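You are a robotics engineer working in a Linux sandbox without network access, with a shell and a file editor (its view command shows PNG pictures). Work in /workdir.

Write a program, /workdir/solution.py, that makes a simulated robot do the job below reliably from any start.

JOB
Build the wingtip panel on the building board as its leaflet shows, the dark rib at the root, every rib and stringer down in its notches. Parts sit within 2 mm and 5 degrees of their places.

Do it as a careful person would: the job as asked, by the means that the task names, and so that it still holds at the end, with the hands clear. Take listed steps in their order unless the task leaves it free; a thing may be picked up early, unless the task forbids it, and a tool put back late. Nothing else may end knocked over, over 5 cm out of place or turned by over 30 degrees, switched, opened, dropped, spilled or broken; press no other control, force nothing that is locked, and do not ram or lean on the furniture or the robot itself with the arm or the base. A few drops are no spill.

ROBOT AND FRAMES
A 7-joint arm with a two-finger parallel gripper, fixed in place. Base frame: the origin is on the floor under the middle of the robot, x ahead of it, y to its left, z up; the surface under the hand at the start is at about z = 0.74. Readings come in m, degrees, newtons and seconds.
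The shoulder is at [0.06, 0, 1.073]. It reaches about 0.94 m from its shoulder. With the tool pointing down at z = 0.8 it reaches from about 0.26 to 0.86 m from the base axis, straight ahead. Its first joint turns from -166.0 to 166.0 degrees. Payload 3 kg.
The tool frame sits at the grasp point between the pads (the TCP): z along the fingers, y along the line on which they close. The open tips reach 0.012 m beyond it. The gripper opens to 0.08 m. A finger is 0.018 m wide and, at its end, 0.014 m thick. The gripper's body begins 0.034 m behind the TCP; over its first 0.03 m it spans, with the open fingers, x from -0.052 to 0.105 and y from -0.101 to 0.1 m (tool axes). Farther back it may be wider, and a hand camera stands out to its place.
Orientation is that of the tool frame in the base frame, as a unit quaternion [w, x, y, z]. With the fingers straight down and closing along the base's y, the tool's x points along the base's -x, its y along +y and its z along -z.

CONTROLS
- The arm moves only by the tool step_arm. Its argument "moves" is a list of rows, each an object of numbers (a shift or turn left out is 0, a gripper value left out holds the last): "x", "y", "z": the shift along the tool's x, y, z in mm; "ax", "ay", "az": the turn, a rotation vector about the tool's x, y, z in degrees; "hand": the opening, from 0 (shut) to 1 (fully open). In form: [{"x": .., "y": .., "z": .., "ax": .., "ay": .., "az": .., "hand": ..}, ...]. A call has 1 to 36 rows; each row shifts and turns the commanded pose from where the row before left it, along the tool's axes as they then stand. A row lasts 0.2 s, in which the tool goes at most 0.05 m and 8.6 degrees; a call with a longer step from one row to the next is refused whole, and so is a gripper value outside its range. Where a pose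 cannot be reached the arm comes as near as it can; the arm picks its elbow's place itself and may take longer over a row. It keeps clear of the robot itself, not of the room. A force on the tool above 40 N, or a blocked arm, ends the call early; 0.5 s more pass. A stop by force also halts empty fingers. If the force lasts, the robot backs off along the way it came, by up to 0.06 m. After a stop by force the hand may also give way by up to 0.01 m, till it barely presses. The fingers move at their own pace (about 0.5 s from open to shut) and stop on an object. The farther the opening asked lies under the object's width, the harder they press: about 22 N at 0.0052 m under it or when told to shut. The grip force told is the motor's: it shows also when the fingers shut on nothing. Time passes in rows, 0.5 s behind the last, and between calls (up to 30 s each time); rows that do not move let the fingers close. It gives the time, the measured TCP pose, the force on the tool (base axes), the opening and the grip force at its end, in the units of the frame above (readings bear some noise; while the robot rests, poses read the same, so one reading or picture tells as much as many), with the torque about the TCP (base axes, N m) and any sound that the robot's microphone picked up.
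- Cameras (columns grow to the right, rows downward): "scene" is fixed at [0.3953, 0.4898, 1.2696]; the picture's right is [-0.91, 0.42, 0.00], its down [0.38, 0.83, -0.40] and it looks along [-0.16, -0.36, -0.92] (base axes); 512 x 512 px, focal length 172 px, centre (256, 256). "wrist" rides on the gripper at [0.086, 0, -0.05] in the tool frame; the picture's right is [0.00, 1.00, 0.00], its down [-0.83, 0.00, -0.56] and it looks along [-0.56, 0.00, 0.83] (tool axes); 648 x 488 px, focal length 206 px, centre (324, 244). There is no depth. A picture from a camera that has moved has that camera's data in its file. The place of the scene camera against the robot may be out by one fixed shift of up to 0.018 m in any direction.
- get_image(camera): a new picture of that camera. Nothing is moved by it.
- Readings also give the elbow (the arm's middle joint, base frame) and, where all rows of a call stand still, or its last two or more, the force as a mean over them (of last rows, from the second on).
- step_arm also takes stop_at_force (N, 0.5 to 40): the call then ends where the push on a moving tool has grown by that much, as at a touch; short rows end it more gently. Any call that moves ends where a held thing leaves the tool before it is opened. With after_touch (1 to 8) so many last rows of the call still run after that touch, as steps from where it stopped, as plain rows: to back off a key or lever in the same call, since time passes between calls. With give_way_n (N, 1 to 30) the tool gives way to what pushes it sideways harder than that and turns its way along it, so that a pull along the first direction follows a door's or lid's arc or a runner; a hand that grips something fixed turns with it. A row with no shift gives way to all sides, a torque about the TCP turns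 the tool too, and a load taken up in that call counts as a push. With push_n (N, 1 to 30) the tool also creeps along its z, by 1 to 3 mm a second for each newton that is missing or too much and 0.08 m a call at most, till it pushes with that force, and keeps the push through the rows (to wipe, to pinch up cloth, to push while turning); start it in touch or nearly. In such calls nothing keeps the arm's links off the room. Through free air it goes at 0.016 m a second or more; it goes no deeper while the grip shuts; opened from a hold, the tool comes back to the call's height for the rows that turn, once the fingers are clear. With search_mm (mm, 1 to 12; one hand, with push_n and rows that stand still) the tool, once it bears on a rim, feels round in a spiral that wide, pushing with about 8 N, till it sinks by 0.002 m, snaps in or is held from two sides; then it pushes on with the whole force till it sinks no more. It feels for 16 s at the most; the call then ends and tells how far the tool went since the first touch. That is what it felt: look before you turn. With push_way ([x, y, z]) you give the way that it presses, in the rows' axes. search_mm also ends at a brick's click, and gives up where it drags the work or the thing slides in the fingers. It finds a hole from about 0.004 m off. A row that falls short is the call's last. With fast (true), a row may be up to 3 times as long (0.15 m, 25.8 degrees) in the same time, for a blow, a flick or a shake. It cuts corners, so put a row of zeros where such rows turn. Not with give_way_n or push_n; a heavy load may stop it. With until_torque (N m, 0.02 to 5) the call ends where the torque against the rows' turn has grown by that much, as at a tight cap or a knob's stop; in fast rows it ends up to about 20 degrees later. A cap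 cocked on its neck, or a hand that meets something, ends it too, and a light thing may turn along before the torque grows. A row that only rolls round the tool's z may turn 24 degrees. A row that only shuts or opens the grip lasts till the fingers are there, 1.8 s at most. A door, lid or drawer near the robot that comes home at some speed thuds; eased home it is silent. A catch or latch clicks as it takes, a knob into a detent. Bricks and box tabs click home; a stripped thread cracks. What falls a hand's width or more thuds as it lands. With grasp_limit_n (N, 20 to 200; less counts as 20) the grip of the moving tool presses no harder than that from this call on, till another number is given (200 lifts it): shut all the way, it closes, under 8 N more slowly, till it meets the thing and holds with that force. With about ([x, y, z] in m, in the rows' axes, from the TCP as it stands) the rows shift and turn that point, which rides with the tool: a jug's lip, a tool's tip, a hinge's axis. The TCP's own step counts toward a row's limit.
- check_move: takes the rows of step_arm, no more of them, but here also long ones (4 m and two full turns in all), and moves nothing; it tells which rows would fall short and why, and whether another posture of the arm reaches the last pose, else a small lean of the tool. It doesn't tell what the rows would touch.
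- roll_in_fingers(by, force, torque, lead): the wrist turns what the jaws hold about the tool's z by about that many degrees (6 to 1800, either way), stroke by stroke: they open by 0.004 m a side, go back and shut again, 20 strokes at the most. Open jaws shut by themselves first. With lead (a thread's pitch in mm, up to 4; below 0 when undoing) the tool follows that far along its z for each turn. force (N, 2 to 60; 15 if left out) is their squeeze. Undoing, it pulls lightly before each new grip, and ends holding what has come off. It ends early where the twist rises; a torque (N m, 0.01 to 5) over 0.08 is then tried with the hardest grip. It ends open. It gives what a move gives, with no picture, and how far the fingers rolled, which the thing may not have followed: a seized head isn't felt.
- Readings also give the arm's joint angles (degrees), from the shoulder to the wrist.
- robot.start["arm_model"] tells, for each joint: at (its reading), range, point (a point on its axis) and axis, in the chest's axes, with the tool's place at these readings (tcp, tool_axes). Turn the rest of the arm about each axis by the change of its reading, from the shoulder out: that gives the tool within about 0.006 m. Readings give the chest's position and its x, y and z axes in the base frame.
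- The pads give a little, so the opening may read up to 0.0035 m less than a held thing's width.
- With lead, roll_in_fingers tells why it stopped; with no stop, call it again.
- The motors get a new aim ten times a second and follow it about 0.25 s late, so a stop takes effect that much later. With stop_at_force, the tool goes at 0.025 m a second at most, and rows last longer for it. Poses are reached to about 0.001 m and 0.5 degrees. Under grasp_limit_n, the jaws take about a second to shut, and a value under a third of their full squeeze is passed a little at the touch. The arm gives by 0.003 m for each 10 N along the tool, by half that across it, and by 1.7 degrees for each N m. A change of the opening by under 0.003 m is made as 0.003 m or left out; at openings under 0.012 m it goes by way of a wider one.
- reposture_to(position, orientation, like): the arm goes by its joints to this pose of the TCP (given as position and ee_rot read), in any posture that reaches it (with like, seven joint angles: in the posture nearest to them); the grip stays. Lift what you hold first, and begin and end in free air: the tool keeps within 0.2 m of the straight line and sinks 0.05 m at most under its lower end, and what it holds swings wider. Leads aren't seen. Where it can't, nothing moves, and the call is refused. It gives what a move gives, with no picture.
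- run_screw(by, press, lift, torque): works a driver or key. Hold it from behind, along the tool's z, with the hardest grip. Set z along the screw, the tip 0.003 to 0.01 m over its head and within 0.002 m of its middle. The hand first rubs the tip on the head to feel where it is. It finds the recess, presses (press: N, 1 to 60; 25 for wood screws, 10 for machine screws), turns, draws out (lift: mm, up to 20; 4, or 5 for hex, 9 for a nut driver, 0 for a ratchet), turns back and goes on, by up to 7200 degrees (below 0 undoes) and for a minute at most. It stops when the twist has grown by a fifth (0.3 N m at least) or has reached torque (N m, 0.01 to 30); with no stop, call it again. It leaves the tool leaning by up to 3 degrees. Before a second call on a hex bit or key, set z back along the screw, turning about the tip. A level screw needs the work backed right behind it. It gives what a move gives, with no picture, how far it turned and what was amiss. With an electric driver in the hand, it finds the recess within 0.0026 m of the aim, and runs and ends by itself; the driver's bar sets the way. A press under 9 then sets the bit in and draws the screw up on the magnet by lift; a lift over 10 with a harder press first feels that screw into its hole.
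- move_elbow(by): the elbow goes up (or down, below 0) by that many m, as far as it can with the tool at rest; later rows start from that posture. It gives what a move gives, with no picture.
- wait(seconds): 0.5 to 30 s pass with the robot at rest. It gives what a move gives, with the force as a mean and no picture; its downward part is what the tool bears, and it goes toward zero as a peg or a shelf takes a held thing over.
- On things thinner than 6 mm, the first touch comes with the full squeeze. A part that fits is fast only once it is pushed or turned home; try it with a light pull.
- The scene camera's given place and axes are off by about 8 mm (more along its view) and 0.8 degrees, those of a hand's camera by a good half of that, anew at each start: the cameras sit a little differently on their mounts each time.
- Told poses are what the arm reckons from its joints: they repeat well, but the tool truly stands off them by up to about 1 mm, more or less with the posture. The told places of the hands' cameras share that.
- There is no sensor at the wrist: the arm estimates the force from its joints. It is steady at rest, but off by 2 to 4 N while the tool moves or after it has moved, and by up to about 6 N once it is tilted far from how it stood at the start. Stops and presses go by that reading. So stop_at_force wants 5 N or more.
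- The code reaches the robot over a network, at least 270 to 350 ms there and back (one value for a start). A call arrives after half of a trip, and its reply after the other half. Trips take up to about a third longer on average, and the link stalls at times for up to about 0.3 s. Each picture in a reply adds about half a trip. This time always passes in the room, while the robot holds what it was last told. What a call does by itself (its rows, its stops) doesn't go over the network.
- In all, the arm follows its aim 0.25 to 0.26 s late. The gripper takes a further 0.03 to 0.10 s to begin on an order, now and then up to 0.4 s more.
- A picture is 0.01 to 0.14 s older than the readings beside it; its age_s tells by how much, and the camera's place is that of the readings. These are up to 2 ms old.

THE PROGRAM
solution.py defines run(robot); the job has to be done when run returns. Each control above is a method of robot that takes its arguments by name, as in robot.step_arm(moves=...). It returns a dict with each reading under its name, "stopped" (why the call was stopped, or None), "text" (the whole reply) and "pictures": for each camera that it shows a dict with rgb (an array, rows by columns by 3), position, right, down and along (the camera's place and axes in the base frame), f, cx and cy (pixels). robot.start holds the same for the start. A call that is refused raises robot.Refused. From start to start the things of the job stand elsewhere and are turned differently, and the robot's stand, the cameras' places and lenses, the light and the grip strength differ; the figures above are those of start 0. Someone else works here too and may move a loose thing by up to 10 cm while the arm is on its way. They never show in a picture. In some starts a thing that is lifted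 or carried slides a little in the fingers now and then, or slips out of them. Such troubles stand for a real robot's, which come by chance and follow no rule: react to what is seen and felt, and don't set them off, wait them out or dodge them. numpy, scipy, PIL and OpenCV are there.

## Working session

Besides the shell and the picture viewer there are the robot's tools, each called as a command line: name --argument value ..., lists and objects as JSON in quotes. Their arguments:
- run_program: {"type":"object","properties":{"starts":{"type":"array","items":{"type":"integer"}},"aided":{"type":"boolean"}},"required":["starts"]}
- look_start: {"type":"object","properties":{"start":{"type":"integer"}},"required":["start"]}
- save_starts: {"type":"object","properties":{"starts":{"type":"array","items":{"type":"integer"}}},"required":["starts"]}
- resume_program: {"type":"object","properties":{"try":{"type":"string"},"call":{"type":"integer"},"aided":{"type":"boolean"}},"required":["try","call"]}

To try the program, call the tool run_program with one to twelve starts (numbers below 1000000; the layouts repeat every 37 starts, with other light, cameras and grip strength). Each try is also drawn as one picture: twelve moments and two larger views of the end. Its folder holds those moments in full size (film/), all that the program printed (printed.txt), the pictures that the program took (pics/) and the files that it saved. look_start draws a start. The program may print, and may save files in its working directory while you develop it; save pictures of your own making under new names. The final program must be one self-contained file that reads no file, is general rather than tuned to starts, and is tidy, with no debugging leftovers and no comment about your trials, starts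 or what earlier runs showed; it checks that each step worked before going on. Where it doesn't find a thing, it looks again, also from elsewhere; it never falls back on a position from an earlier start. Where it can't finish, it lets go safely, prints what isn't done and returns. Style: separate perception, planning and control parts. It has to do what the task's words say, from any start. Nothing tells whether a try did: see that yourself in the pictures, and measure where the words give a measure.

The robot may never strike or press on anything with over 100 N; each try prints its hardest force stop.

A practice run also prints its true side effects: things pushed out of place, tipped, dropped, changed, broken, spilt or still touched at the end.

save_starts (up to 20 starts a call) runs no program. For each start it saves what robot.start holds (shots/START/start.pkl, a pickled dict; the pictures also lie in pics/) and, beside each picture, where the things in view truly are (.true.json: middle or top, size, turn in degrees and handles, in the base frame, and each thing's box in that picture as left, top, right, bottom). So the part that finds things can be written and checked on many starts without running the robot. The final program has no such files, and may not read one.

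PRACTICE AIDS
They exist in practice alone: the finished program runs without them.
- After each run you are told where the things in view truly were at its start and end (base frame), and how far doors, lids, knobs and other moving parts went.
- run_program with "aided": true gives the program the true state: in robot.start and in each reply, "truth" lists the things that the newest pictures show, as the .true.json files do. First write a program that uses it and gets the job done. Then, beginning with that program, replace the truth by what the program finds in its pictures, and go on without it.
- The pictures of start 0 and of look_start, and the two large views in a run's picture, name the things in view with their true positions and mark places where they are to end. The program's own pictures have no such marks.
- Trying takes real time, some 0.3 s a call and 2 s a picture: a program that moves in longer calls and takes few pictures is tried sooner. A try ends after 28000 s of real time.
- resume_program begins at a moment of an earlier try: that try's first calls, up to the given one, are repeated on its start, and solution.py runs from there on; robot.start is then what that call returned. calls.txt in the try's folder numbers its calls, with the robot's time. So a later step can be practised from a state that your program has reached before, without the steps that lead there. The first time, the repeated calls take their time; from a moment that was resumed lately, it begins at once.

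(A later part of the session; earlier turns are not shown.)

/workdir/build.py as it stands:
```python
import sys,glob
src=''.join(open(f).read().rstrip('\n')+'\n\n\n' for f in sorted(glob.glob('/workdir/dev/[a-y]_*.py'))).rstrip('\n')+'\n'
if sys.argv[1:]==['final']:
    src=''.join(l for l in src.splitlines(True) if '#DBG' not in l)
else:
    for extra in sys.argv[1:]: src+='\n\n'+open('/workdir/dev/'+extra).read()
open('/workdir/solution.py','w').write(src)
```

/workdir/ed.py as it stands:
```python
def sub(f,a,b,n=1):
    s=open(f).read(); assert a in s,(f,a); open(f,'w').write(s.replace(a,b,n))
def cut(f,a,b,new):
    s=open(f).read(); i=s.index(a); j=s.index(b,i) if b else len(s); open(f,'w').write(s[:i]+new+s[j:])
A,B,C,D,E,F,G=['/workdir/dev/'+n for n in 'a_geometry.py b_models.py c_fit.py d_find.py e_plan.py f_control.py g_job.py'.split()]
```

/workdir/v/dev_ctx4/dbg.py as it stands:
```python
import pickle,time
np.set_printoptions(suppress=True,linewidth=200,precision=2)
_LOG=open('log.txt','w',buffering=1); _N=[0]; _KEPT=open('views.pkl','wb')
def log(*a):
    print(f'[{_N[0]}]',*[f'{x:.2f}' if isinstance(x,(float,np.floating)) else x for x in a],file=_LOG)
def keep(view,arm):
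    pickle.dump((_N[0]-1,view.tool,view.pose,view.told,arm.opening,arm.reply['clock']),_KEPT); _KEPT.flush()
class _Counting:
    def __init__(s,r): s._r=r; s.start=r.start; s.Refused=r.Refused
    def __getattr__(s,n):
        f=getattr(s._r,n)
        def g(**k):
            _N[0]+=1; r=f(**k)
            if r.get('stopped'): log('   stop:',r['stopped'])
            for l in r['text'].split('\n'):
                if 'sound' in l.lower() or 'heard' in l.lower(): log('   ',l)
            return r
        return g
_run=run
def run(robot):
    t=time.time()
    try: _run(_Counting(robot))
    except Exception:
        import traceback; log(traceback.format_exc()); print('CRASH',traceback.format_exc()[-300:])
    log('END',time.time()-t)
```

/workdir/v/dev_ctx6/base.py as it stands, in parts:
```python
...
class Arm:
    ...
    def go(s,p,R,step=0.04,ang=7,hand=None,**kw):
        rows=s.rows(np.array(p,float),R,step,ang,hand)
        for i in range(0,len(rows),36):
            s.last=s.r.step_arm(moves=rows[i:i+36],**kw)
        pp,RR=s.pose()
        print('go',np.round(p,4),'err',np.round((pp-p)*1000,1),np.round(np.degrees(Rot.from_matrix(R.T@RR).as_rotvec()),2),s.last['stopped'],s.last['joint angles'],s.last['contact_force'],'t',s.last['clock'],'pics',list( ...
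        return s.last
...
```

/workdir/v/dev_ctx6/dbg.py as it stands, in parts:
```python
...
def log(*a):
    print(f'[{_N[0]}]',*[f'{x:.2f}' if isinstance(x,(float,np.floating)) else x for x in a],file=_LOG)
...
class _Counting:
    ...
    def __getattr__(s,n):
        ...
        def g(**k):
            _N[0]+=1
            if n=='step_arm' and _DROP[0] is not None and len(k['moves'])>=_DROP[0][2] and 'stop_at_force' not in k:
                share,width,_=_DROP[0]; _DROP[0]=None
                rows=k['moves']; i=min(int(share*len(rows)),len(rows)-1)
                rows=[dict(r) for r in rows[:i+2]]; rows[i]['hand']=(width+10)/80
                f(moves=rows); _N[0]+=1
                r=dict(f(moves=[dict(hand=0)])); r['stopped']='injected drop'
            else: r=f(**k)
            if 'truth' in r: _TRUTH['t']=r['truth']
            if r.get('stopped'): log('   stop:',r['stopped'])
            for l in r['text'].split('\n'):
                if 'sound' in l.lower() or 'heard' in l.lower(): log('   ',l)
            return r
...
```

View /workdir/runs/031_start40/film/08_368s.png

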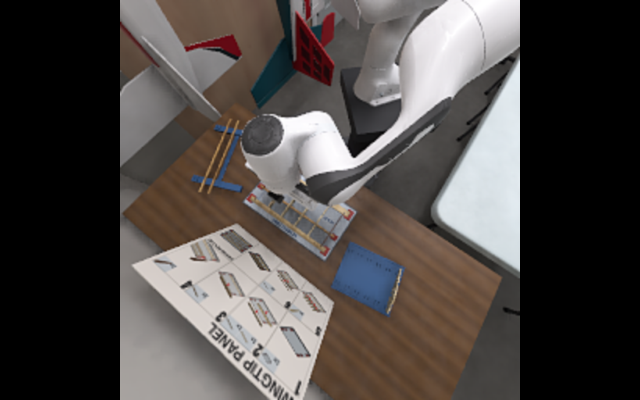

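```bash
cd /workdir && cat > /tmp/e.py <<'EOF'
from ed import *
sub('/workdir/dev/dbg.py',"            if 'truth' in r:","""            if n!='get_image': print(_N[0],n,*r['joint angles'],'|',*r['position'],[l for l in r['text'].split('\\n') if 'reach' in l or 'short' in l or 'near' in l],file=_J)
            if _N[0]==2: log('keys',list(r))
            if 'truth' in r:""")
sub('/workdir/dev/dbg.py',"_N=[0];","_N=[0]; _J=open('joints.txt','w',buffering=1);")
EOF
PYTHONPATH=. python3 /tmp/e.py && python3 build.py dbg.py
```

```text
(no output)
```

run_program --starts '[40,44]'

```text
start 40: the program ran to its end; ended at 531 s after 379 calls; force stops 0; side effects: none; picture: runs/033_start40/film.png
truly, at the start (base frame, m): building board middle [0.433, 0.484, 0.752], turned -44.0 degrees; leading edge strip middle [0.612, 0.271, 0.763], turned 67.0 degrees; trailing edge strip middle [0.654, 0.254, 0.759], turned 67.0 degrees; slotted spar middle [0.753, 0.213, 0.765], turned 67.0 degrees; dark root rib middle [0.256, 0.743, 0.763], turned -35.0 degrees; wing rib middle [0.2, 0.781, 0.763], turned -35.0 degrees; wing rib middle [0.172, 0.801, 0.763], turned -35.0 degrees; wing rib middle [0.228, 0.762, 0.763], turned -35.0 degrees; wing rib middle [0.284, 0.724, 0.763], turned -35.0 degrees; wing rib middle [0.312, 0.704, 0.763], turned -35.0 degrees; square stringer middle [0.691, 0.239, 0.757], turned 67.0 degrees; square stringer middle [0.721, 0.226, 0.757], turned 67.0 degrees; rib holder middle [0.242, 0.753, 0.747], turned -35.0 degrees
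truly, at the end (base frame, m): building board middle [0.433, 0.484, 0.752], turned -44.0 degrees; leading edge strip middle [0.484, 0.537, 0.765], turned -44.0 degrees; trailing edge strip middle [0.381, 0.431, 0.761], turned -44.0 degrees; slotted spar middle [0.446, 0.498, 0.767], turned 136.0 degrees; dark root rib middle [0.332, 0.581, 0.771], turned -44.0 degrees; wing rib middle [0.534, 0.387, 0.771], turned -44.0 degrees; wing rib middle [0.453, 0.465, 0.771], turned -44.0 degrees; wing rib middle [0.373, 0.542, 0.771], turned -44.0 degrees; wing rib middle [0.493, 0.426, 0.771], turned -44.0 degrees; wing rib middle [0.413, 0.504, 0.771], turned -44.0 degrees; square stringer middle [0.463, 0.516, 0.781], turned 136.0 degrees; square stringer middle [0.418, 0.469, 0.775], turned 136.0 degrees; strip rest middle [0.681, 0.243, 0.751], turned 67.0 degrees; leaflet middle [0.583, 0.724, 0.873], turned -46.0 degrees
the panel is built

start 44: the program ran to its end; ended at 534 s after 326 calls; force stops 0; side effects: none; picture: runs/033_start44/film.png
truly, at the start (base frame, m): building board middle [0.428, 0.543, 0.752], turned -46.0 degrees; leading edge strip middle [0.677, 0.408, 0.763], turned 48.0 degrees; trailing edge strip middle [0.711, 0.378, 0.759], turned 48.0 degrees; slotted spar middle [0.791, 0.306, 0.765], turned 48.0 degrees; dark root rib middle [0.155, 0.744, 0.763], turned -36.0 degrees; wing rib middle [0.1, 0.784, 0.763], turned -36.0 degrees; wing rib middle [0.072, 0.804, 0.763], turned -36.0 degrees; wing rib middle [0.127, 0.764, 0.763], turned -36.0 degrees; wing rib middle [0.182, 0.724, 0.763], turned -36.0 degrees; wing rib middle [0.21, 0.704, 0.763], turned -36.0 degrees; square stringer middle [0.74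, 0.351, 0.757], turned 48.0 degrees; square stringer middle [0.765, 0.329, 0.757], turned 48.0 degrees
truly, at the end (base frame, m): building board middle [0.428, 0.543, 0.752], turned -46.0 degrees; leading edge strip middle [0.481, 0.595, 0.765], turned -46.0 degrees; trailing edge strip middle [0.375, 0.491, 0.761], turned -46.0 degrees; slotted spar middle [0.442, 0.557, 0.767], turned 134.0 degrees; dark root rib middle [0.331, 0.644, 0.771], turned -46.0 degrees; wing rib middle [0.409, 0.564, 0.771], turned -46.0 degrees; wing rib middle [0.448, 0.524, 0.771], turned -46.0 degrees; wing rib middle [0.488, 0.484, 0.771], turned -46.0 degrees; wing rib middle [0.527, 0.444, 0.771], turned -46.0 degrees; wing rib middle [0.37, 0.604, 0.771], turned -46.0 degrees; square stringer middle [0.414, 0.529, 0.775], turned 134.0 degrees; square stringer middle [0.46, 0.575, 0.781], turned 134.0 degrees; leaflet middle [0.568, 0.726, 0.873], turned -44.0 degrees; strip rest middle [0.733, 0.358, 0.751], turned 48.0 degrees
the panel is built
```

```bash
cd /workdir && grep keys runs/033_start40/log.txt; for r in 40 44; do echo == $r; awk '{d=($3-a)^2+($5-b)^2+($4-c)^2; if(d>300||NF>13) print; if (d>300){a=$3;b=$5;c=$4}}' runs/033_start$r/joints.txt | sed 's/step_arm//' | cut -c1-150 | head -70; done
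```

```text
[2] keys ['stopped', 'text', 'clock', 'position', 'ee_rot', 'contact_force', 'ft_torque', 'grip_width', 'gripper_force', 'joint angles', 'elbow', "joints allow a turn about the tool's z of", 'chest position', 'chest axes', 'pictures']
== 40
2  69.2 -51.5 -16.9 161.0 -17.0 58.0 13.4 | 0.2673 0.2565 1.0897 []
4  65.4 26.1 -14.9 109.3 9.3 45.8 67.7 | 0.4505 0.4919 0.904 []
6  54.1 25.8 -1.6 103.5 0.6 50.9 -0.3 | 0.4531 0.5154 0.935 []
8  44.6 25.3 9.8 109.7 -6.0 45.6 -70.0 | 0.4308 0.5055 0.9065 []
10  32.9 24.7 21.4 112.8 -12.5 44.7 -141.3 | 0.4273 0.4912 0.9049 []
12  25.3 -54.2 24.8 160.5 25.3 60.6 -20.3 | 0.2609 0.2608 1.0894 []
14  0.5 20.0 27.6 111.2 -12.0 51.6 7.9 | 0.6102 0.2699 0.9622 []
16  -8.3 29.9 37.5 107.3 -22.8 50.7 -55.7 | 0.6286 0.2759 0.9224 []
18  -0.4 41.4 25.1 103.8 -25.6 40.6 -28.6 | 0.6536 0.2533 0.8096 []
20  0.5 43.7 24.0 103.1 -26.5 39.0 -28.1 | 0.6539 0.2534 0.7903 []
21  1.5 46.6 22.6 102.0 -27.6 37.0 -27.5 | 0.6534 0.2532 0.7645 []
22  1.5 46.6 22.6 102.1 -27.6 37.0 -27.5 | 0.6534 0.2532 0.7646 []
23  0.6 43.8 23.8 103.0 -26.3 38.9 -28.2 | 0.654 0.2531 0.7889 []
25  44.5 27.6 7.7 128.8 -9.4 23.8 103.6 | 0.3821 0.4302 0.7911 []
27  45.1 29.5 7.0 128.3 -9.7 22.4 104.6 | 0.3816 0.4304 0.7781 []
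29  45.1 29.5 7.1 128.4 -9.7 22.3 104.2 | 0.3815 0.4302 0.7779 []
31  45.1 29.4 7.1 128.5 -9.7 22.2 104.2 | 0.3811 0.4299 0.7778 []
33  45.1 29.4 7.1 128.5 -9.7 22.3 104.2 | 0.3811 0.43 0.7782 []
35  45.1 29.4 7.1 128.5 -9.7 22.2 104.2 | 0.381 0.43 0.7778 []
37  45.2 29.4 7.0 128.5 -9.7 22.2 104.1 | 0.381 0.43 0.7778 []
39  45.2 29.5 7.0 128.5 -9.7 22.2 104.1 | 0.3809 0.4299 0.7776 []
41  45.1 29.5 7.0 128.4 -9.6 22.2 104.0 | 0.3818 0.4297 0.7777 []
43  45.2 29.5 7.0 128.5 -9.6 22.2 104.0 | 0.3817 0.4296 0.7779 []
45  45.4 30.7 6.6 128.1 -9.8 21.4 104.2 | 0.3817 0.4299 0.7695 []
47  45.5 30.6 6.6 128.2 -9.8 21.4 104.4 | 0.381 0.4299 0.7698 []
48  45.6 30.6 6.6 128.3 -9.8 21.3 104.5 | 0.3798 0.4301 0.7699 []
49  44.5 24.7 8.0 129.7 -8.1 25.7 103.1 | 0.3805 0.4297 0.8103 []
50  43.2 9.3 11.0 140.7 -3.5 30.2 101.0 | 0.3402 0.3943 0.8741 []
52  43.8 23.7 9.4 118.0 -6.0 38.9 101.1 | 0.4159 0.4735 0.874 []
54  2.8 36.7 23.6 111.4 -23.8 36.4 -26.2 | 0.6129 0.2713 0.8113 []
56  3.9 39.1 22.4 110.7 -24.7 34.9 -25.0 | 0.6127 0.2717 0.7912 []
57  5.0 42.2 20.8 109.6 -26.0 32.9 -24.2 | 0.6127 0.2713 0.7661 []
58  5.0 42.2 20.8 109.6 -26.0 32.9 -24.2 | 0.6127 0.2712 0.766 []
59  4.0 39.1 22.2 110.7 -24.6 34.8 -25.1 | 0.6122 0.2712 0.7908 []
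61  47.2 45.4 4.9 94.0 -5.0 40.6 98.1 | 0.4854 0.5358 0.7927 []
63  47.5 46.9 4.6 93.7 -4.9 39.6 98.7 | 0.4846 0.5353 0.7789 []
65  47.5 46.9 4.6 93.7 -4.8 39.6 98.7 | 0.4848 0.5353 0.7791 []
67  47.4 46.9 4.7 93.5 -5.0 39.7 98.2 | 0.4851 0.5358 0.7792 []
69  47.5 47.0 4.5 93.5 -4.8 39.6 98.7 | 0.4851 0.5356 0.7789 []
71  47.4 46.9 4.6 93.7 -4.9 39.4 98.2 | 0.4853 0.535 0.7791 []
73  47.5 46.7 4.5 93.9 -4.8 39.4 98.6 | 0.4842 0.5351 0.7797 []
75  47.5 46.8 4.6 93.8 -4.9 39.3 98.2 | 0.4844 0.5353 0.7793 []
77  47.5 46.8 4.5 93.8 -4.8 39.3 98.4 | 0.4847 0.5352 0.7796 []
79  47.5 46.8 4.5 93.8 -4.8 39.2 98.3 | 0.485 0.5351 0.7791 []
81  47.6 47.9 4.4 93.4 -4.8 38.6 98.4 | 0.4852 0.5351 0.7702 []
83  47.6 48.0 4.4 93.2 -4.8 38.7 98.4 | 0.4851 0.5361 0.7703 []
84  47.7 48.1 4.4 93.0 -4.8 38.8 98.3 | 0.4851 0.5368 0.77 []
85  47.5 43.4 4.7 94.7 -4.4 41.9 98.1 | 0.4848 0.5361 0.8101 []
86  47.5 28.6 5.3 109.3 -3.8 42.2 98.9 | 0.4436 0.4997 0.8751 []
88  48.3 47.2 4.5 77.0 -4.0 56.2 97.5 | 0.519 0.5796 0.8739 []
90  1.0 51.5 20.7 81.6 -21.0 50.4 -39.7 | 0.7532 0.2114 0.8191 []
92  1.5 53.6 20.1 80.8 -21.4 49.2 -39.5 | 0.7529 0.2115 0.799 []
93  2.1 56.5 19.3 79.5 -21.9 47.6 -39.4 | 0.7537 0.2119 0.7745 []
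94  2.1 56.5 19.3 79.5 -21.9 47.6 -39.4 | 0.7536 0.2118 0.7743 []
95  1.6 53.7 19.9 80.7 -21.2 49.2 -39.6 | 0.7533 0.2116 0.7986 []
97  18.4 44.6 35.6 106.1 -37.7 41.9 -60.3 | 0.4472 0.4977 0.8005 []
99  19.4 45.8 34.4 105.8 -39.0 40.8 -59.7 | 0.4472 0.4972 0.7877 []
101  19.2 45.9 34.5 105.8 -38.7 40.5 -59.8 | 0.4472 0.4973 0.7872 []
103  19.1 45.9 34.5 105.9 -38.7 40.5 -59.9 | 0.4472 0.4974 0.7876 []
105  19.1 45.9 34.6 105.8 -38.7 40.6 -59.9 | 0.4472 0.4975 0.7878 []
107  19.2 45.9 34.5 105.8 -38.7 40.5 -59.9 | 0.4472 0.4976 0.7875 []
109  19.1 45.9 34.5 106.0 -38.7 40.4 -59.9 | 0.4472 0.4967 0.7873 []
111  19.1 45.8 34.5 106.0 -38.7 40.5 -60.0 | 0.4473 0.4968 0.788 []
113  19.1 45.8 34.5 105.9 -38.7 40.5 -60.0 | 0.4473 0.4969 0.7876 []
115  19.8 47.2 33.7 105.4 -39.4 39.6 -59.6 | 0.4467 0.4975 0.7763 []
117  19.9 47.3 33.7 105.2 -39.3 39.8 -59.6 | 0.4468 0.4977 0.7763 []
118  19.8 47.2 33.7 105.3 -39.3 39.7 -59.6 | 0.4467 0.4977 0.7762 []
119  17.8 42.9 36.4 106.7 -36.6 42.5 -61.1 | 0.4465 0.4983 0.8147 []
120  19.4 44.3 38.4 93.7 -32.4 53.7 -66.5 | 0.4886 0.5331 0.8753 []
122  9.2 28.6 43.4 120.9 -29.7 41.3 -63.9 | 0.4124 0.4533 0.8743 []
== 44
2  56.8 -49.5 -1.4 161.4 -1.4 56.1 0.8 | 0.2477 0.2709 1.09 []
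4  49.9 30.6 5.4 100.9 -3.3 48.8 75.8 | 0.4416 0.5406 0.9046 []
6  40.5 33.0 18.4 93.9 -12.4 55.0 7.2 | 0.4431 0.5662 0.9345 []
8  30.1 35.0 31.2 99.8 -22.4 51.5 -60.1 | 0.4186 0.5581 0.9049 []
10  17.2 37.2 44.8 103.8 -32.5 52.5 -129.5 | 0.4141 0.5401 0.905 []
12  11.0 -62.3 38.3 158.4 40.6 69.8 -33.1 | 0.2451 0.2742 1.0898 []
14  3.0 49.8 45.6 73.6 -35.6 70.7 16.6 | 0.6783 0.402 0.9629 []
16  2.5 60.0 52.1 66.7 -45.6 73.2 -51.3 | 0.6945 0.4122 0.9237 []
18  4.2 64.9 40.8 68.8 -42.4 60.9 0.1 | 0.7106 0.3784 0.8099 []
20  4.9 66.9 39.7 67.8 -42.8 59.5 0.0 | 0.711 0.3779 0.7889 []
21  5.9 69.5 38.4 66.3 -43.2 57.9 -0.2 | 0.711 0.3778 0.7636 []
22  5.9 69.4 38.4 66.3 -43.2 57.9 -0.2 | 0.711 0.3777 0.7637 []
23  5.3 66.7 39.1 67.8 -42.2 59.3 -0.2 | 0.7109 0.3782 0.7886 []
25  35.4 35.2 20.8 117.8 -23.7 31.2 118.5 | 0.3762 0.4904 0.7892 []
27  40.0 35.9 16.2 117.9 -19.7 28.5 116.8 | 0.3748 0.4915 0.7766 []
29  43.1 35.5 13.3 117.7 -16.8 28.6 114.4 | 0.3759 0.4915 0.7766 []
31  45.9 35.2 10.6 117.9 -13.6 28.2 112.3 | 0.3755 0.4914 0.7762 []
33  51.2 35.5 5.6 117.9 -7.8 27.0 108.4 | 0.3758 0.4907 0.7698 []
35  53.4 35.4 3.6 118.1 -5.2 26.8 106.6 | 0.3752 0.4911 0.7699 []
36  53.5 35.3 3.6 118.1 -5.2 26.8 106.7 | 0.3742 0.4914 0.77 []
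37  53.1 29.9 4.1 119.5 -4.5 30.7 106.1 | 0.3745 0.4908 0.8106 []
38  53.4 15.3 5.4 131.4 -3.1 33.5 106.9 | 0.3335 0.4547 0.874 []
40  52.3 29.6 4.5 107.7 -3.4 42.7 104.3 | 0.412 0.5313 0.8748 []
42  21.5 54.9 16.6 75.3 -16.9 52.2 -6.3 | 0.6771 0.4096 0.8105 []
44  21.8 56.7 16.1 74.8 -17.3 50.9 -6.1 | 0.6774 0.4087 0.7921 []
45  22.3 59.6 15.4 73.5 -17.7 49.2 -6.0 | 0.6772 0.4083 0.7658 []
46  22.3 59.6 15.4 73.5 -17.7 49.2 -6.0 | 0.6772 0.4083 0.7658 []
47  22.0 56.8 15.9 74.7 -17.2 50.8 -6.1 | 0.6771 0.4091 0.791 []
49  54.9 51.2 -0.1 83.8 -0.8 41.6 100.6 | 0.4805 0.5943 0.7926 []
51  54.9 52.7 -0.2 83.1 -0.7 40.8 100.8 | 0.4815 0.5933 0.779 []
53  55.0 52.8 -0.3 83.0 -0.6 40.8 101.1 | 0.4813 0.5938 0.7784 []
55  54.9 52.8 -0.3 83.1 -0.6 40.8 100.9 | 0.4814 0.5938 0.7785 []
57  55.0 52.7 -0.3 83.2 -0.6 40.8 100.9 | 0.4812 0.5934 0.779 []
59  55.0 53.8 -0.3 82.7 -0.6 40.2 101.0 | 0.4811 0.5936 0.7699 []
61  55.0 53.8 -0.3 82.6 -0.6 40.3 100.9 | 0.4811 0.5941 0.7699 []
62  55.0 53.8 -0.3 82.6 -0.6 40.3 101.0 | 0.4804 0.5946 0.7699 []
63  55.1 49.3 -0.4 84.3 -0.5 43.0 100.9 | 0.4803 0.5944 0.8094 []
64  54.5 35.2 1.4 97.8 -1.3 46.9 102.2 | 0.4399 0.5573 0.8744 []
66  54.7 55.4 1.2 57.4 -1.2 67.3 101.5 | 0.5038 0.6419 0.9044 []
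68  11.5 53.6 12.7 75.4 -12.6 52.6 -21.2 | 0.7533 0.2631 0.8181 []
70  11.9 55.6 12.2 74.6 -12.9 51.1 -20.9 | 0.7541 0.2632 0.7994 []
71  12.3 58.4 11.7 73.7 -13.3 49.2 -20.7 | 0.7531 0.2637 0.7734 []
72  12.3 58.3 11.7 73.7 -13.3 49.2 -20.7 | 0.7531 0.2637 0.7735 []
73  12.0 55.6 12.1 74.9 -13.0 50.9 -20.8 | 0.7529 0.2634 0.7976 []
75  24.4 47.4 29.7 97.2 -31.5 44.1 -64.7 | 0.4824 0.5169 0.7997 []
77  24.8 48.8 29.1 96.7 -32.1 43.4 -65.0 | 0.4825 0.5163 0.7875 []
79  24.8 48.8 29.0 96.7 -32.2 43.3 -64.9 | 0.4825 0.5162 0.7871 []
81  25.3 50.1 28.4 96.2 -32.6 42.4 -64.6 | 0.4827 0.5166 0.7756 []
83  25.3 50.2 28.4 96.0 -32.6 42.6 -64.6 | 0.4828 0.5167 0.7756 []
84  25.3 50.1 28.4 96.2 -32.6 42.5 -64.6 | 0.4826 0.5167 0.7756 []
85  23.8 45.8 30.5 97.7 -30.7 45.3 -65.6 | 0.4822 0.5171 0.8146 []
86  31.3 50.3 31.7 79.1 -28.0 58.7 -65.9 | 0.4848 0.594 0.8747 []
88  22.8 32.8 35.4 110.7 -26.9 44.4 -60.8 | 0.4062 0.5161 0.8748 []
90  19.4 -57.9 32.3 159.6 33.4 64.8 -27.4 | 0.2449 0.2724 1.0896 []
92  45.7 45.9 49.6 88.1 -37.4 63.8 20.1 | 0.1386 0.6929 0.9362 []
94  61.2 60.1 38.6 62.0 -35.8 68.8 43.6 | 0.1494 0.7647 0.89 []
96  59.6 62.7 43.9 60.6 -41.0 70.7 15.4 | 0.1433 0.7678 0.8896 []
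98  49.2 72.5 57.1 67.7 -59.4 68.5 -128.3 | 0.1565 0.7464 0.8167 []
100  49.8 74.1 55.9 67.1 -59.8 67.0 -128.3 | 0.1567 0.7459 0.7966 []
101  50.9 76.3 54.4 65.5 -60.4 65.4 -128.5 | 0.1566 0.7461 0.7712 []
102  50.9 76.3 54.4 65.6 -60.4 65.4 -129.0 | 0.1566 0.7462 0.7713 []
103  50.1 73.9 55.3 67.0 -59.3 66.8 -128.9 | 0.1567 0.7462 0.7959 []
105  25.2 65.1 56.8 86.0 -59.3 62.0 -128.9 | 0.3326 0.646 0.8174 []
107  25.7 66.0 55.8 85.8 -59.8 61.0 -128.0 | 0.3325 0.6453 0.8043 []
109  25.5 65.8 55.8 86.1 -59.9 60.8 -128.4 | 0.3323 0.6442 0.8041 []
111  25.5 65.8 55.7 86.1 -59.8 60.7 -128.3 | 0.3323 0.6443 0.8043 []
113  25.5 65.7 55.7 86.1 -59.8 60.7 -128.4 | 0.3325 0.6442 0.8046 []
115  25.6 65.7 55.7 86.1 -59.7 60.7 -128.4 | 0.3324 0.6443 0.8042 []
117  25.6 65.7 55.6 86.1 -59.7 60.7 -128.5 | 0.3333 0.6443 0.8042 []
119  25.6 65.6 55.6 86.1 -59.7 60.6 -128.3 | 0.3323 0.6447 0.8047 []
```

```bash
cd /workdir && grep -h -A10 ASTRAY runs/0[23]*/log.txt | grep -v '^\[' | grep -v -e '^position' -e ee_rot -e contact_f -e ft_tor -e grip_w -e gripper_f -e '^joint angles' -e '^elbow' -e '^--' | sed 's/[0-9]\+\.\?[0-9]*/N/g' | cut -c1-130 | sort | uniq -c | sort -rn | head; grep -h 'stop:' runs/0[23]*/log.txt | sed 's/[0-9]\+\.\?[0-9]*/N/g' | sort | uniq -c | sort -rn | head; for r in 40 44; do awk '{if($5>m)m=$5; if($5<n)n=$5} END{print m,n}' runs/033_start$r/joints.txt; done; grep -c align runs/033_start40/log.txt runs/031*/log.txt
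```

```text
     13 out of reach, app
     10 out of reach, approached
      9 out of reach, approach
      9 out of reach, approa
      7 out of reach, approache
      7 out of reach, approac
      5 out of reach, approached 
      2 out of reach, approached a
      2 out of reach, appro
      2 joints allow a turn
   1016 [N]    stop: stopped in row N: the force on the tool changed by as much as was asked; the commanded pose now lies on the row's line, as far along as the tool got
     38 [N]    stop: injected drop
      5 [N]    stop: stopped in row N: the held thing left the tool; the commanded pose is now the measured one
      4 [N]    stop: stopped in row N: the force on the tool passed its limit at N N (the readings are from after the stop); the commanded pose is now the measured one
      3 [N]    stop: stopped in row N: the arm was blocked (arm near the robot's body); the commanded pose is now the measured one
158.1 -16.9
60.8 -1.4
runs/033_start40/log.txt:68
runs/031_start36/log.txt:50
runs/031_start37/log.txt:46
runs/031_start38/log.txt:38
runs/031_start39/log.txt:57
runs/031_start40/log.txt:51
runs/031_start41/log.txt:46
runs/031_start42/log.txt:64
runs/031_start43/log.txt:37
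runs/031_start44/log.txt:60
runs/031_start45/log.txt:53
runs/031_start46/log.txt:55
runs/031_start47/log.txt:49
```

```bash
cd /workdir && cat > solution.py <<'EOF'
def show(r): print(r['clock'],r['position'],r['ee_rot'],r['joint angles'],r['elbow'],r['stopped'],[l for l in r['text'].split('\n')[9:] if 'chest' not in l])
def run(robot):
    show(robot.start)
    show(robot.move_elbow(by=0.3))
    show(robot.step_arm(moves=[{},{}]))
    show(robot.move_elbow(by=0.3))
    show(robot.step_arm(moves=[{},{}]))
    show(robot.move_elbow(by=-0.1))
    show(robot.move_elbow(by=0.5))
    show(robot.step_arm(moves=[{},{}]))
EOF
```

```text
(no output)
```

resume_program --try "033_start44" --call 103

```text
start 44: the program crashed; ended at 199 s after 6 calls; force stops 0; side effects: wp rib0 is still touched; picture: runs/034_start44/film.png
truly, at the start (base frame, m): building board middle [0.428, 0.543, 0.752], turned -46.0 degrees; leading edge strip middle [0.677, 0.408, 0.763], turned 48.0 degrees; trailing edge strip middle [0.711, 0.378, 0.759], turned 48.0 degrees; slotted spar middle [0.791, 0.306, 0.765], turned 48.0 degrees; dark root rib middle [0.155, 0.744, 0.763], turned -36.0 degrees; wing rib middle [0.1, 0.784, 0.763], turned -36.0 degrees; wing rib middle [0.072, 0.804, 0.763], turned -36.0 degrees; wing rib middle [0.127, 0.764, 0.763], turned -36.0 degrees; wing rib middle [0.182, 0.724, 0.763], turned -36.0 degrees; wing rib middle [0.21, 0.704, 0.763], turned -36.0 degrees; square stringer middle [0.74, 0.351, 0.757], turned 48.0 degrees; square stringer middle [0.765, 0.329, 0.757], turned 48.0 degrees
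truly, at the end (base frame, m): building board middle [0.428, 0.543, 0.752], turned -46.0 degrees; leading edge strip middle [0.481, 0.595, 0.765], turned -46.0 degrees; trailing edge strip middle [0.375, 0.491, 0.761], turned -46.0 degrees; slotted spar middle [0.443, 0.557, 0.767], turned 134.0 degrees; dark root rib middle [0.154, 0.743, 0.787], turned -35.0 degrees; wing rib middle [0.1, 0.784, 0.763], turned -36.0 degrees; wing rib middle [0.072, 0.804, 0.763], turned -36.0 degrees; wing rib middle [0.127, 0.764, 0.763], turned -36.0 degrees; wing rib middle [0.182, 0.724, 0.763], turned -36.0 degrees; wing rib middle [0.21, 0.704, 0.763], turned -36.0 degrees; square stringer middle [0.74, 0.351, 0.757], turned 48.0 degrees; square stringer middle [0.765, 0.329, 0.757], turned 48.0 degrees; rib holder middle [0.141, 0.754, 0.747], turned -36.0 degrees; leaflet middle [0.568, 0.726, 0.873], turned -44.0 degrees
190.3 [0.1565, 0.7463, 0.7962] [0.0, 0.889, 0.458, 0.0] [50.1, 73.9, 55.3, 67.0, -59.3, 66.8, -128.9] [0.2109, 0.2858, 1.116] None ["joints allow a turn about the tool's z of: [280.0, -80.0]"]
192.3 [0.1563, 0.7462, 0.7967] [0.0, 0.889, 0.458, 0.001] [72.4, 58.5, 14.9, 70.3, -16.0, 53.1, -144.4] [0.1341, 0.3031, 1.17] None ['out of reach, approached as far as the arm can: row 1']
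193.7 [0.1563, 0.746, 0.796] [0.0, 0.889, 0.458, 0.0] [72.3, 58.6, 15.0, 70.3, -16.1, 53.1, -144.4] [0.1341, 0.3031, 1.17] None ['elbow: [0.1341, 0.3031, 1.17]', "joints allow a turn about the tool's z of: [290.0, -70.0]"]
194.9 [0.1564, 0.746, 0.7961] [0.0, 0.889, 0.458, 0.0] [72.3, 58.6, 15.0, 70.3, -16.1, 53.1, -144.4] [0.1341, 0.3031, 1.17] None ['out of reach, approached as far as the arm can: row 1']
196.2 [0.1563, 0.746, 0.7961] [0.0, 0.889, 0.458, 0.0] [72.3, 58.6, 15.0, 70.3, -16.1, 53.1, -144.4] [0.1341, 0.3031, 1.17] None ['elbow: [0.1341, 0.3031, 1.17]', "joints allow a turn about the tool's z of: [290.0, -70.0]"]
198.7 [0.1569, 0.746, 0.796] [0.0, 0.889, 0.457, 0.0] [44.7, 85.3, 73.2, 66.0, -78.6, 76.7, -125.7] [0.2298, 0.2789, 1.075] None []
Traceback (most recent call last):
  File "solution.py", line 9, in run
    show(robot.move_elbow(by=0.5))
         ~~~~~~~~~~~~~~~~^^^^^^^^
Refused: 0.5 is not a number from -0.4 to 0.4
```

```bash
cd /workdir && awk '{d=($3-a)^2+($5-b)^2+($4-c)^2; if(d>60&&$1>118){print; a=$3;b=$5;c=$4}}' runs/033_start40/joints.txt | sed 's/step_arm//' | cut -c1-110 | head -50
```

```text
119  17.8 42.9 36.4 106.7 -36.6 42.5 -61.1 | 0.4465 0.4983 0.8147 []
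122  9.2 28.6 43.4 120.9 -29.7 41.3 -63.9 | 0.4124 0.4533 0.8743 []
124  10.2 -61.1 36.6 159.0 38.6 68.0 -31.7 | 0.2612 0.2611 1.089 []
126  -74.7 -56.0 132.3 68.1 39.9 71.9 -17.0 | 0.2397 0.7312 0.9374 []
128  -80.1 -66.2 132.5 55.7 44.7 73.3 5.0 | 0.2488 0.7582 0.8899 []
132  -83.9 -66.9 142.9 60.3 38.2 63.8 -175.5 | 0.2591 0.7457 0.8177 []
139  -76.1 -47.8 136.6 102.8 43.7 47.9 -187.2 | 0.3336 0.5824 0.8188 []
157  -76.1 -41.0 131.0 106.9 39.9 50.8 -190.8 | 0.3772 0.546 0.8757 []
159  -82.8 -70.1 141.8 54.5 39.4 66.0 -171.6 | 0.2298 0.7637 0.8157 []
166  -75.6 -48.5 131.7 106.9 49.2 47.2 -195.9 | 0.3756 0.5427 0.8191 []
191  -76.4 -42.4 126.2 109.0 43.8 52.0 -198.2 | 0.4172 0.5073 0.8763 []
193  -74.4 -75.1 118.4 68.2 64.2 70.3 -9.7 | 0.3152 0.7068 0.8166 []
200  -67.8 -63.7 114.1 106.7 68.7 62.0 -29.2 | 0.4147 0.5033 0.8182 []
222  -67.7 -59.4 107.5 110.6 64.8 65.2 -33.6 | 0.4494 0.4614 0.8756 []
224  -60.1 -61.1 108.1 106.4 64.9 66.7 -22.3 | 0.3702 0.5391 0.8763 []
226  -73.4 -70.7 138.6 60.4 40.7 49.3 -167.0 | 0.175 0.8035 0.8183 []
233  -95.9 -35.6 149.3 120.6 46.7 18.6 -208.9 | 0.4544 0.4653 0.8204 []
247  -102.3 -38.0 156.7 119.6 46.9 13.9 -209.7 | 0.4542 0.4655 0.7914 []
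257  -90.5 -33.0 143.0 110.8 27.2 45.3 -188.4 | 0.4177 0.5055 0.8771 []
259  -98.7 -32.7 141.1 112.3 28.9 44.9 -200.2 | 0.4968 0.429 0.8764 []
261  -77.5 -70.9 128.2 64.8 53.9 67.0 -3.5 | 0.2865 0.7262 0.8169 []
268  -81.8 -54.7 121.3 109.6 59.9 53.7 -36.7 | 0.4947 0.4256 0.8194 []
291  -82.6 -50.1 115.0 111.3 55.6 57.5 -40.2 | 0.5298 0.3831 0.8764 []
293  -72.3 -49.9 115.1 111.5 55.3 57.5 -29.6 | 0.4518 0.4604 0.8758 []
295  -79.3 -75.1 131.4 51.4 58.8 69.7 3.7 | 0.2043 0.7809 0.8161 []
302  -87.2 -56.3 120.5 107.9 60.8 55.2 -42.5 | 0.5372 0.3875 0.8196 []
324  -76.6 -50.9 114.0 111.7 56.3 58.3 -35.3 | 0.4913 0.4213 0.8765 []
326  -118.5 -60.0 123.8 97.3 59.1 57.2 -84.7 | 0.6972 0.1677 0.8117 []
333  -85.8 -44.2 131.6 115.8 50.1 43.5 -121.4 | 0.4626 0.4239 0.8109 []
348  -64.2 -30.0 117.0 128.3 39.7 44.1 -110.6 | 0.3839 0.4254 0.8913 []
350  -113.0 -57.4 122.7 103.9 59.4 55.0 -84.9 | 0.6658 0.1792 0.8129 []
357  -92.9 -51.9 133.1 99.4 47.5 51.2 -116.4 | 0.512 0.4728 0.8164 []
372  -75.8 -36.7 123.9 114.2 39.9 50.5 -109.8 | 0.4294 0.4718 0.8979 []
374  -63.1 -51.7 117.0 105.7 54.6 59.4 -21.3 | 0.3476 0.5596 0.8767 []
378  -80.4 -49.8 115.2 111.4 55.2 57.3 -44.3 | 0.5136 0.4003 0.8764 []
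```

```bash
cd /workdir && grep -B3 -A2 '40 N' runs/0[23]*/log.txt | grep -v -e follow -e filled | cut -c1-170 | head -40; cat > solution.py <<'EOF'
def show(r): print(r['clock'],r['position'],r['ee_rot'],r['contact_force'],r['ft_torque'],r['grip_width'],r['stopped'])
def run(robot):
    show(robot.start)
    show(robot.step_arm(moves=[dict(z=3),dict(z=3),{}]))
    for i in range(9): 
        r=robot.step_arm(moves=[dict(z=0.8),{},{}]); show(r)
        if r['stopped']: break
    robot.get_image(camera='wrist')
EOF
```

```text
runs/021_start0/log.txt-[133]   found stringer [652.31 199.4  753.82] 45.29 [0.04 0.08] 0.66
runs/021_start0/log.txt-[139] scan [690.46 240.67 754.  ]
runs/021_start0/log.txt-[139]   found stringer [628.22 218.75 754.13] 45.17 [ 0.06 -0.07] 0.81
runs/021_start0/log.txt:[142]    stop: stopped in row 2: the force on the tool passed its limit at 40 N (the readings are from after the stop); the commanded pose is now 
runs/021_start0/log.txt:[142] SETBACK the arm was stopped: stopped in row 2: the force on the tool passed its limit at 40 N (the readings are from after the stop); the co
runs/021_start0/log.txt-[142] ===== dark rib at x -140, y 0 mm
runs/021_start0/log.txt:[143]    stop: stopped in row 3: the force on the tool passed its limit at 40 N (the readings are from after the stop); the commanded pose is now 
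runs/021_start0/log.txt:[143] SETBACK the arm was stopped: stopped in row 3: the force on the tool passed its limit at 40 N (the readings are from after the stop); the co
runs/021_start0/log.txt-[143] ===== dark rib at x -140, y 0 mm
runs/021_start0/log.txt-[148] scan [170.87 648.5  754.  ]
--
runs/030_start34/log.txt-[139]   put down False [ 0.45  0.33  0.75 -0.18 -0.32 -0.24]
runs/030_start34/log.txt-[145] fallen? 30 dark rib [274.13 410.66 751.3 ] 126.40 48.08 0.77
runs/030_start34/log.txt-[149]   close [274.03 410.05 752.48] 126.39 47.55 -0.14 0.88 0.80
runs/030_start34/log.txt:[151]    stop: stopped in row 7: the force on the tool passed its limit at 40 N (the readings are from after the stop); the commanded pose is now
runs/030_start34/log.txt-[153]   pushed False [-0.82  0.18 -0.36 -0.26  0.08  0.19]
runs/030_start34/log.txt-[159] fallen? 30 dark rib [277.6  411.62 755.67] 125.96 0.72 0.76
--
runs/031_start40/log.txt-[310] SETBACK the board is no longer where it was seen
runs/031_start40/log.txt-[310] ===== rib at x 140, y 0 mm
runs/031_start40/log.txt:[311]    stop: stopped in row 20: the force on the tool passed its limit at 40 N (the readings are from after the stop); the commanded pose is no
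runs/031_start40/log.txt:[311] SETBACK the arm was stopped: stopped in row 20: the force on the tool passed its limit at 40 N (the readings are from after the stop); the 
runs/031_start40/log.txt-[311] ===== rib at x 140, y 0 mm
runs/031_start40/log.txt-[312] ASTRAY [-229.65  157.85    6.9    17.08   24.25   26.18] [-52.3, -54.9, 87.0, 83.8, 41.2, 108.7, 13.5] clock: 464.7
```

resume_program --try "030_start34" --call 150

```text
start 34: the program ran to its end; ended at 292 s after 11 calls; force stops 0; side effects: none; picture: runs/035_start34/film.png
truly, at the start (base frame, m): building board middle [0.364, 0.478, 0.752], turned -53.0 degrees; leading edge strip middle [0.557, 0.277, 0.763], turned 46.0 degrees; trailing edge strip middle [0.589, 0.246, 0.759], turned 46.0 degrees; slotted spar middle [0.666, 0.17, 0.765], turned 46.0 degrees; dark root rib middle [0.152, 0.732, 0.763], turned -12.0 degrees; wing rib middle [0.085, 0.746, 0.763], turned -12.0 degrees; wing rib middle [0.052, 0.753, 0.763], turned -12.0 degrees; wing rib middle [0.118, 0.739, 0.763], turned -12.0 degrees; wing rib middle [0.185, 0.725, 0.763], turned -12.0 degrees; wing rib middle [0.218, 0.719, 0.763], turned -12.0 degrees; square stringer middle [0.618, 0.218, 0.757], turned 46.0 degrees; square stringer middle [0.641, 0.195, 0.757], turned 46.0 degrees
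truly, at the end (base frame, m): building board middle [0.364, 0.478, 0.752], turned -53.0 degrees; leading edge strip middle [0.423, 0.522, 0.765], turned -53.0 degrees; trailing edge strip middle [0.305, 0.433, 0.761], turned -53.0 degrees; slotted spar middle [0.38, 0.49, 0.767], turned 127.0 degrees; dark root rib middle [0.274, 0.41, 0.752], turned 37.0 degrees; wing rib middle [0.085, 0.746, 0.763], turned -12.0 degrees; wing rib middle [0.052, 0.753, 0.763], turned -12.0 degrees; wing rib middle [0.118, 0.739, 0.763], turned -12.0 degrees; wing rib middle [0.184, 0.726, 0.763], turned -11.0 degrees; wing rib middle [0.222, 0.718, 0.763], turned -12.0 degrees; square stringer middle [0.618, 0.218, 0.757], turned 46.0 degrees; square stringer middle [0.642, 0.195, 0.757], turned 46.0 degrees; rib holder middle [0.135, 0.736, 0.747], turned -12.0 degrees; strip rest middle [0.611, 0.225, 0.751], turned 46.0 degrees; leaflet middle [0.475, 0.74, 0.873], turned -44.0 degrees
276.7 [0.2507, 0.3929, 0.7633] [-0.003, -0.315, 0.949, 0.0] [1.6, 2.1, -1.2] [-0.11, 0.27, -0.03] 0.0599 None
278.2 [0.251, 0.3929, 0.7574] [-0.003, -0.315, 0.949, 0.001] [0.4, -0.5, -0.1] [0.16, 0.15, 0.01] 0.0599 None
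279.6 [0.251, 0.3929, 0.7564] [-0.003, -0.315, 0.949, 0.001] [1.0, 0.2, -0.4] [0.12, 0.21, 0.02] 0.0599 None
281.1 [0.2509, 0.3929, 0.7552] [-0.003, -0.315, 0.949, 0.001] [1.7, -0.2, 0.2] [0.15, 0.28, 0.03] 0.0599 None
282.6 [0.2509, 0.3928, 0.7552] [-0.003, -0.315, 0.949, 0.001] [1.7, -0.1, 0.3] [0.15, 0.26, 0.03] 0.0599 None
284.1 [0.2512, 0.3928, 0.7545] [-0.003, -0.315, 0.949, 0.001] [-0.6, -0.8, -0.7] [0.21, 0.04, 0.02] 0.0599 None
285.5 [0.2511, 0.393, 0.7536] [-0.003, -0.315, 0.949, 0.001] [0.4, 0.3, -0.4] [0.12, 0.11, 0.02] 0.0599 None
287.0 [0.2509, 0.3929, 0.7523] [-0.003, -0.315, 0.949, 0.0] [2.5, 1.0, 0.0] [0.07, 0.26, 0.02] 0.0597 None
288.4 [0.2509, 0.3929, 0.7523] [-0.003, -0.315, 0.949, -0.001] [1.7, 0.5, 2.6] [0.03, 0.22, -0.01] 0.0597 None
289.8 [0.2509, 0.3929, 0.7523] [-0.002, -0.315, 0.949, -0.001] [1.1, -0.3, 5.6] [0.01, 0.19, -0.01] 0.0597 None
291.3 [0.2509, 0.3929, 0.7523] [-0.002, -0.315, 0.949, -0.001] [1.1, -0.4, 5.5] [0.03, 0.19, -0.03] 0.0597 None
```

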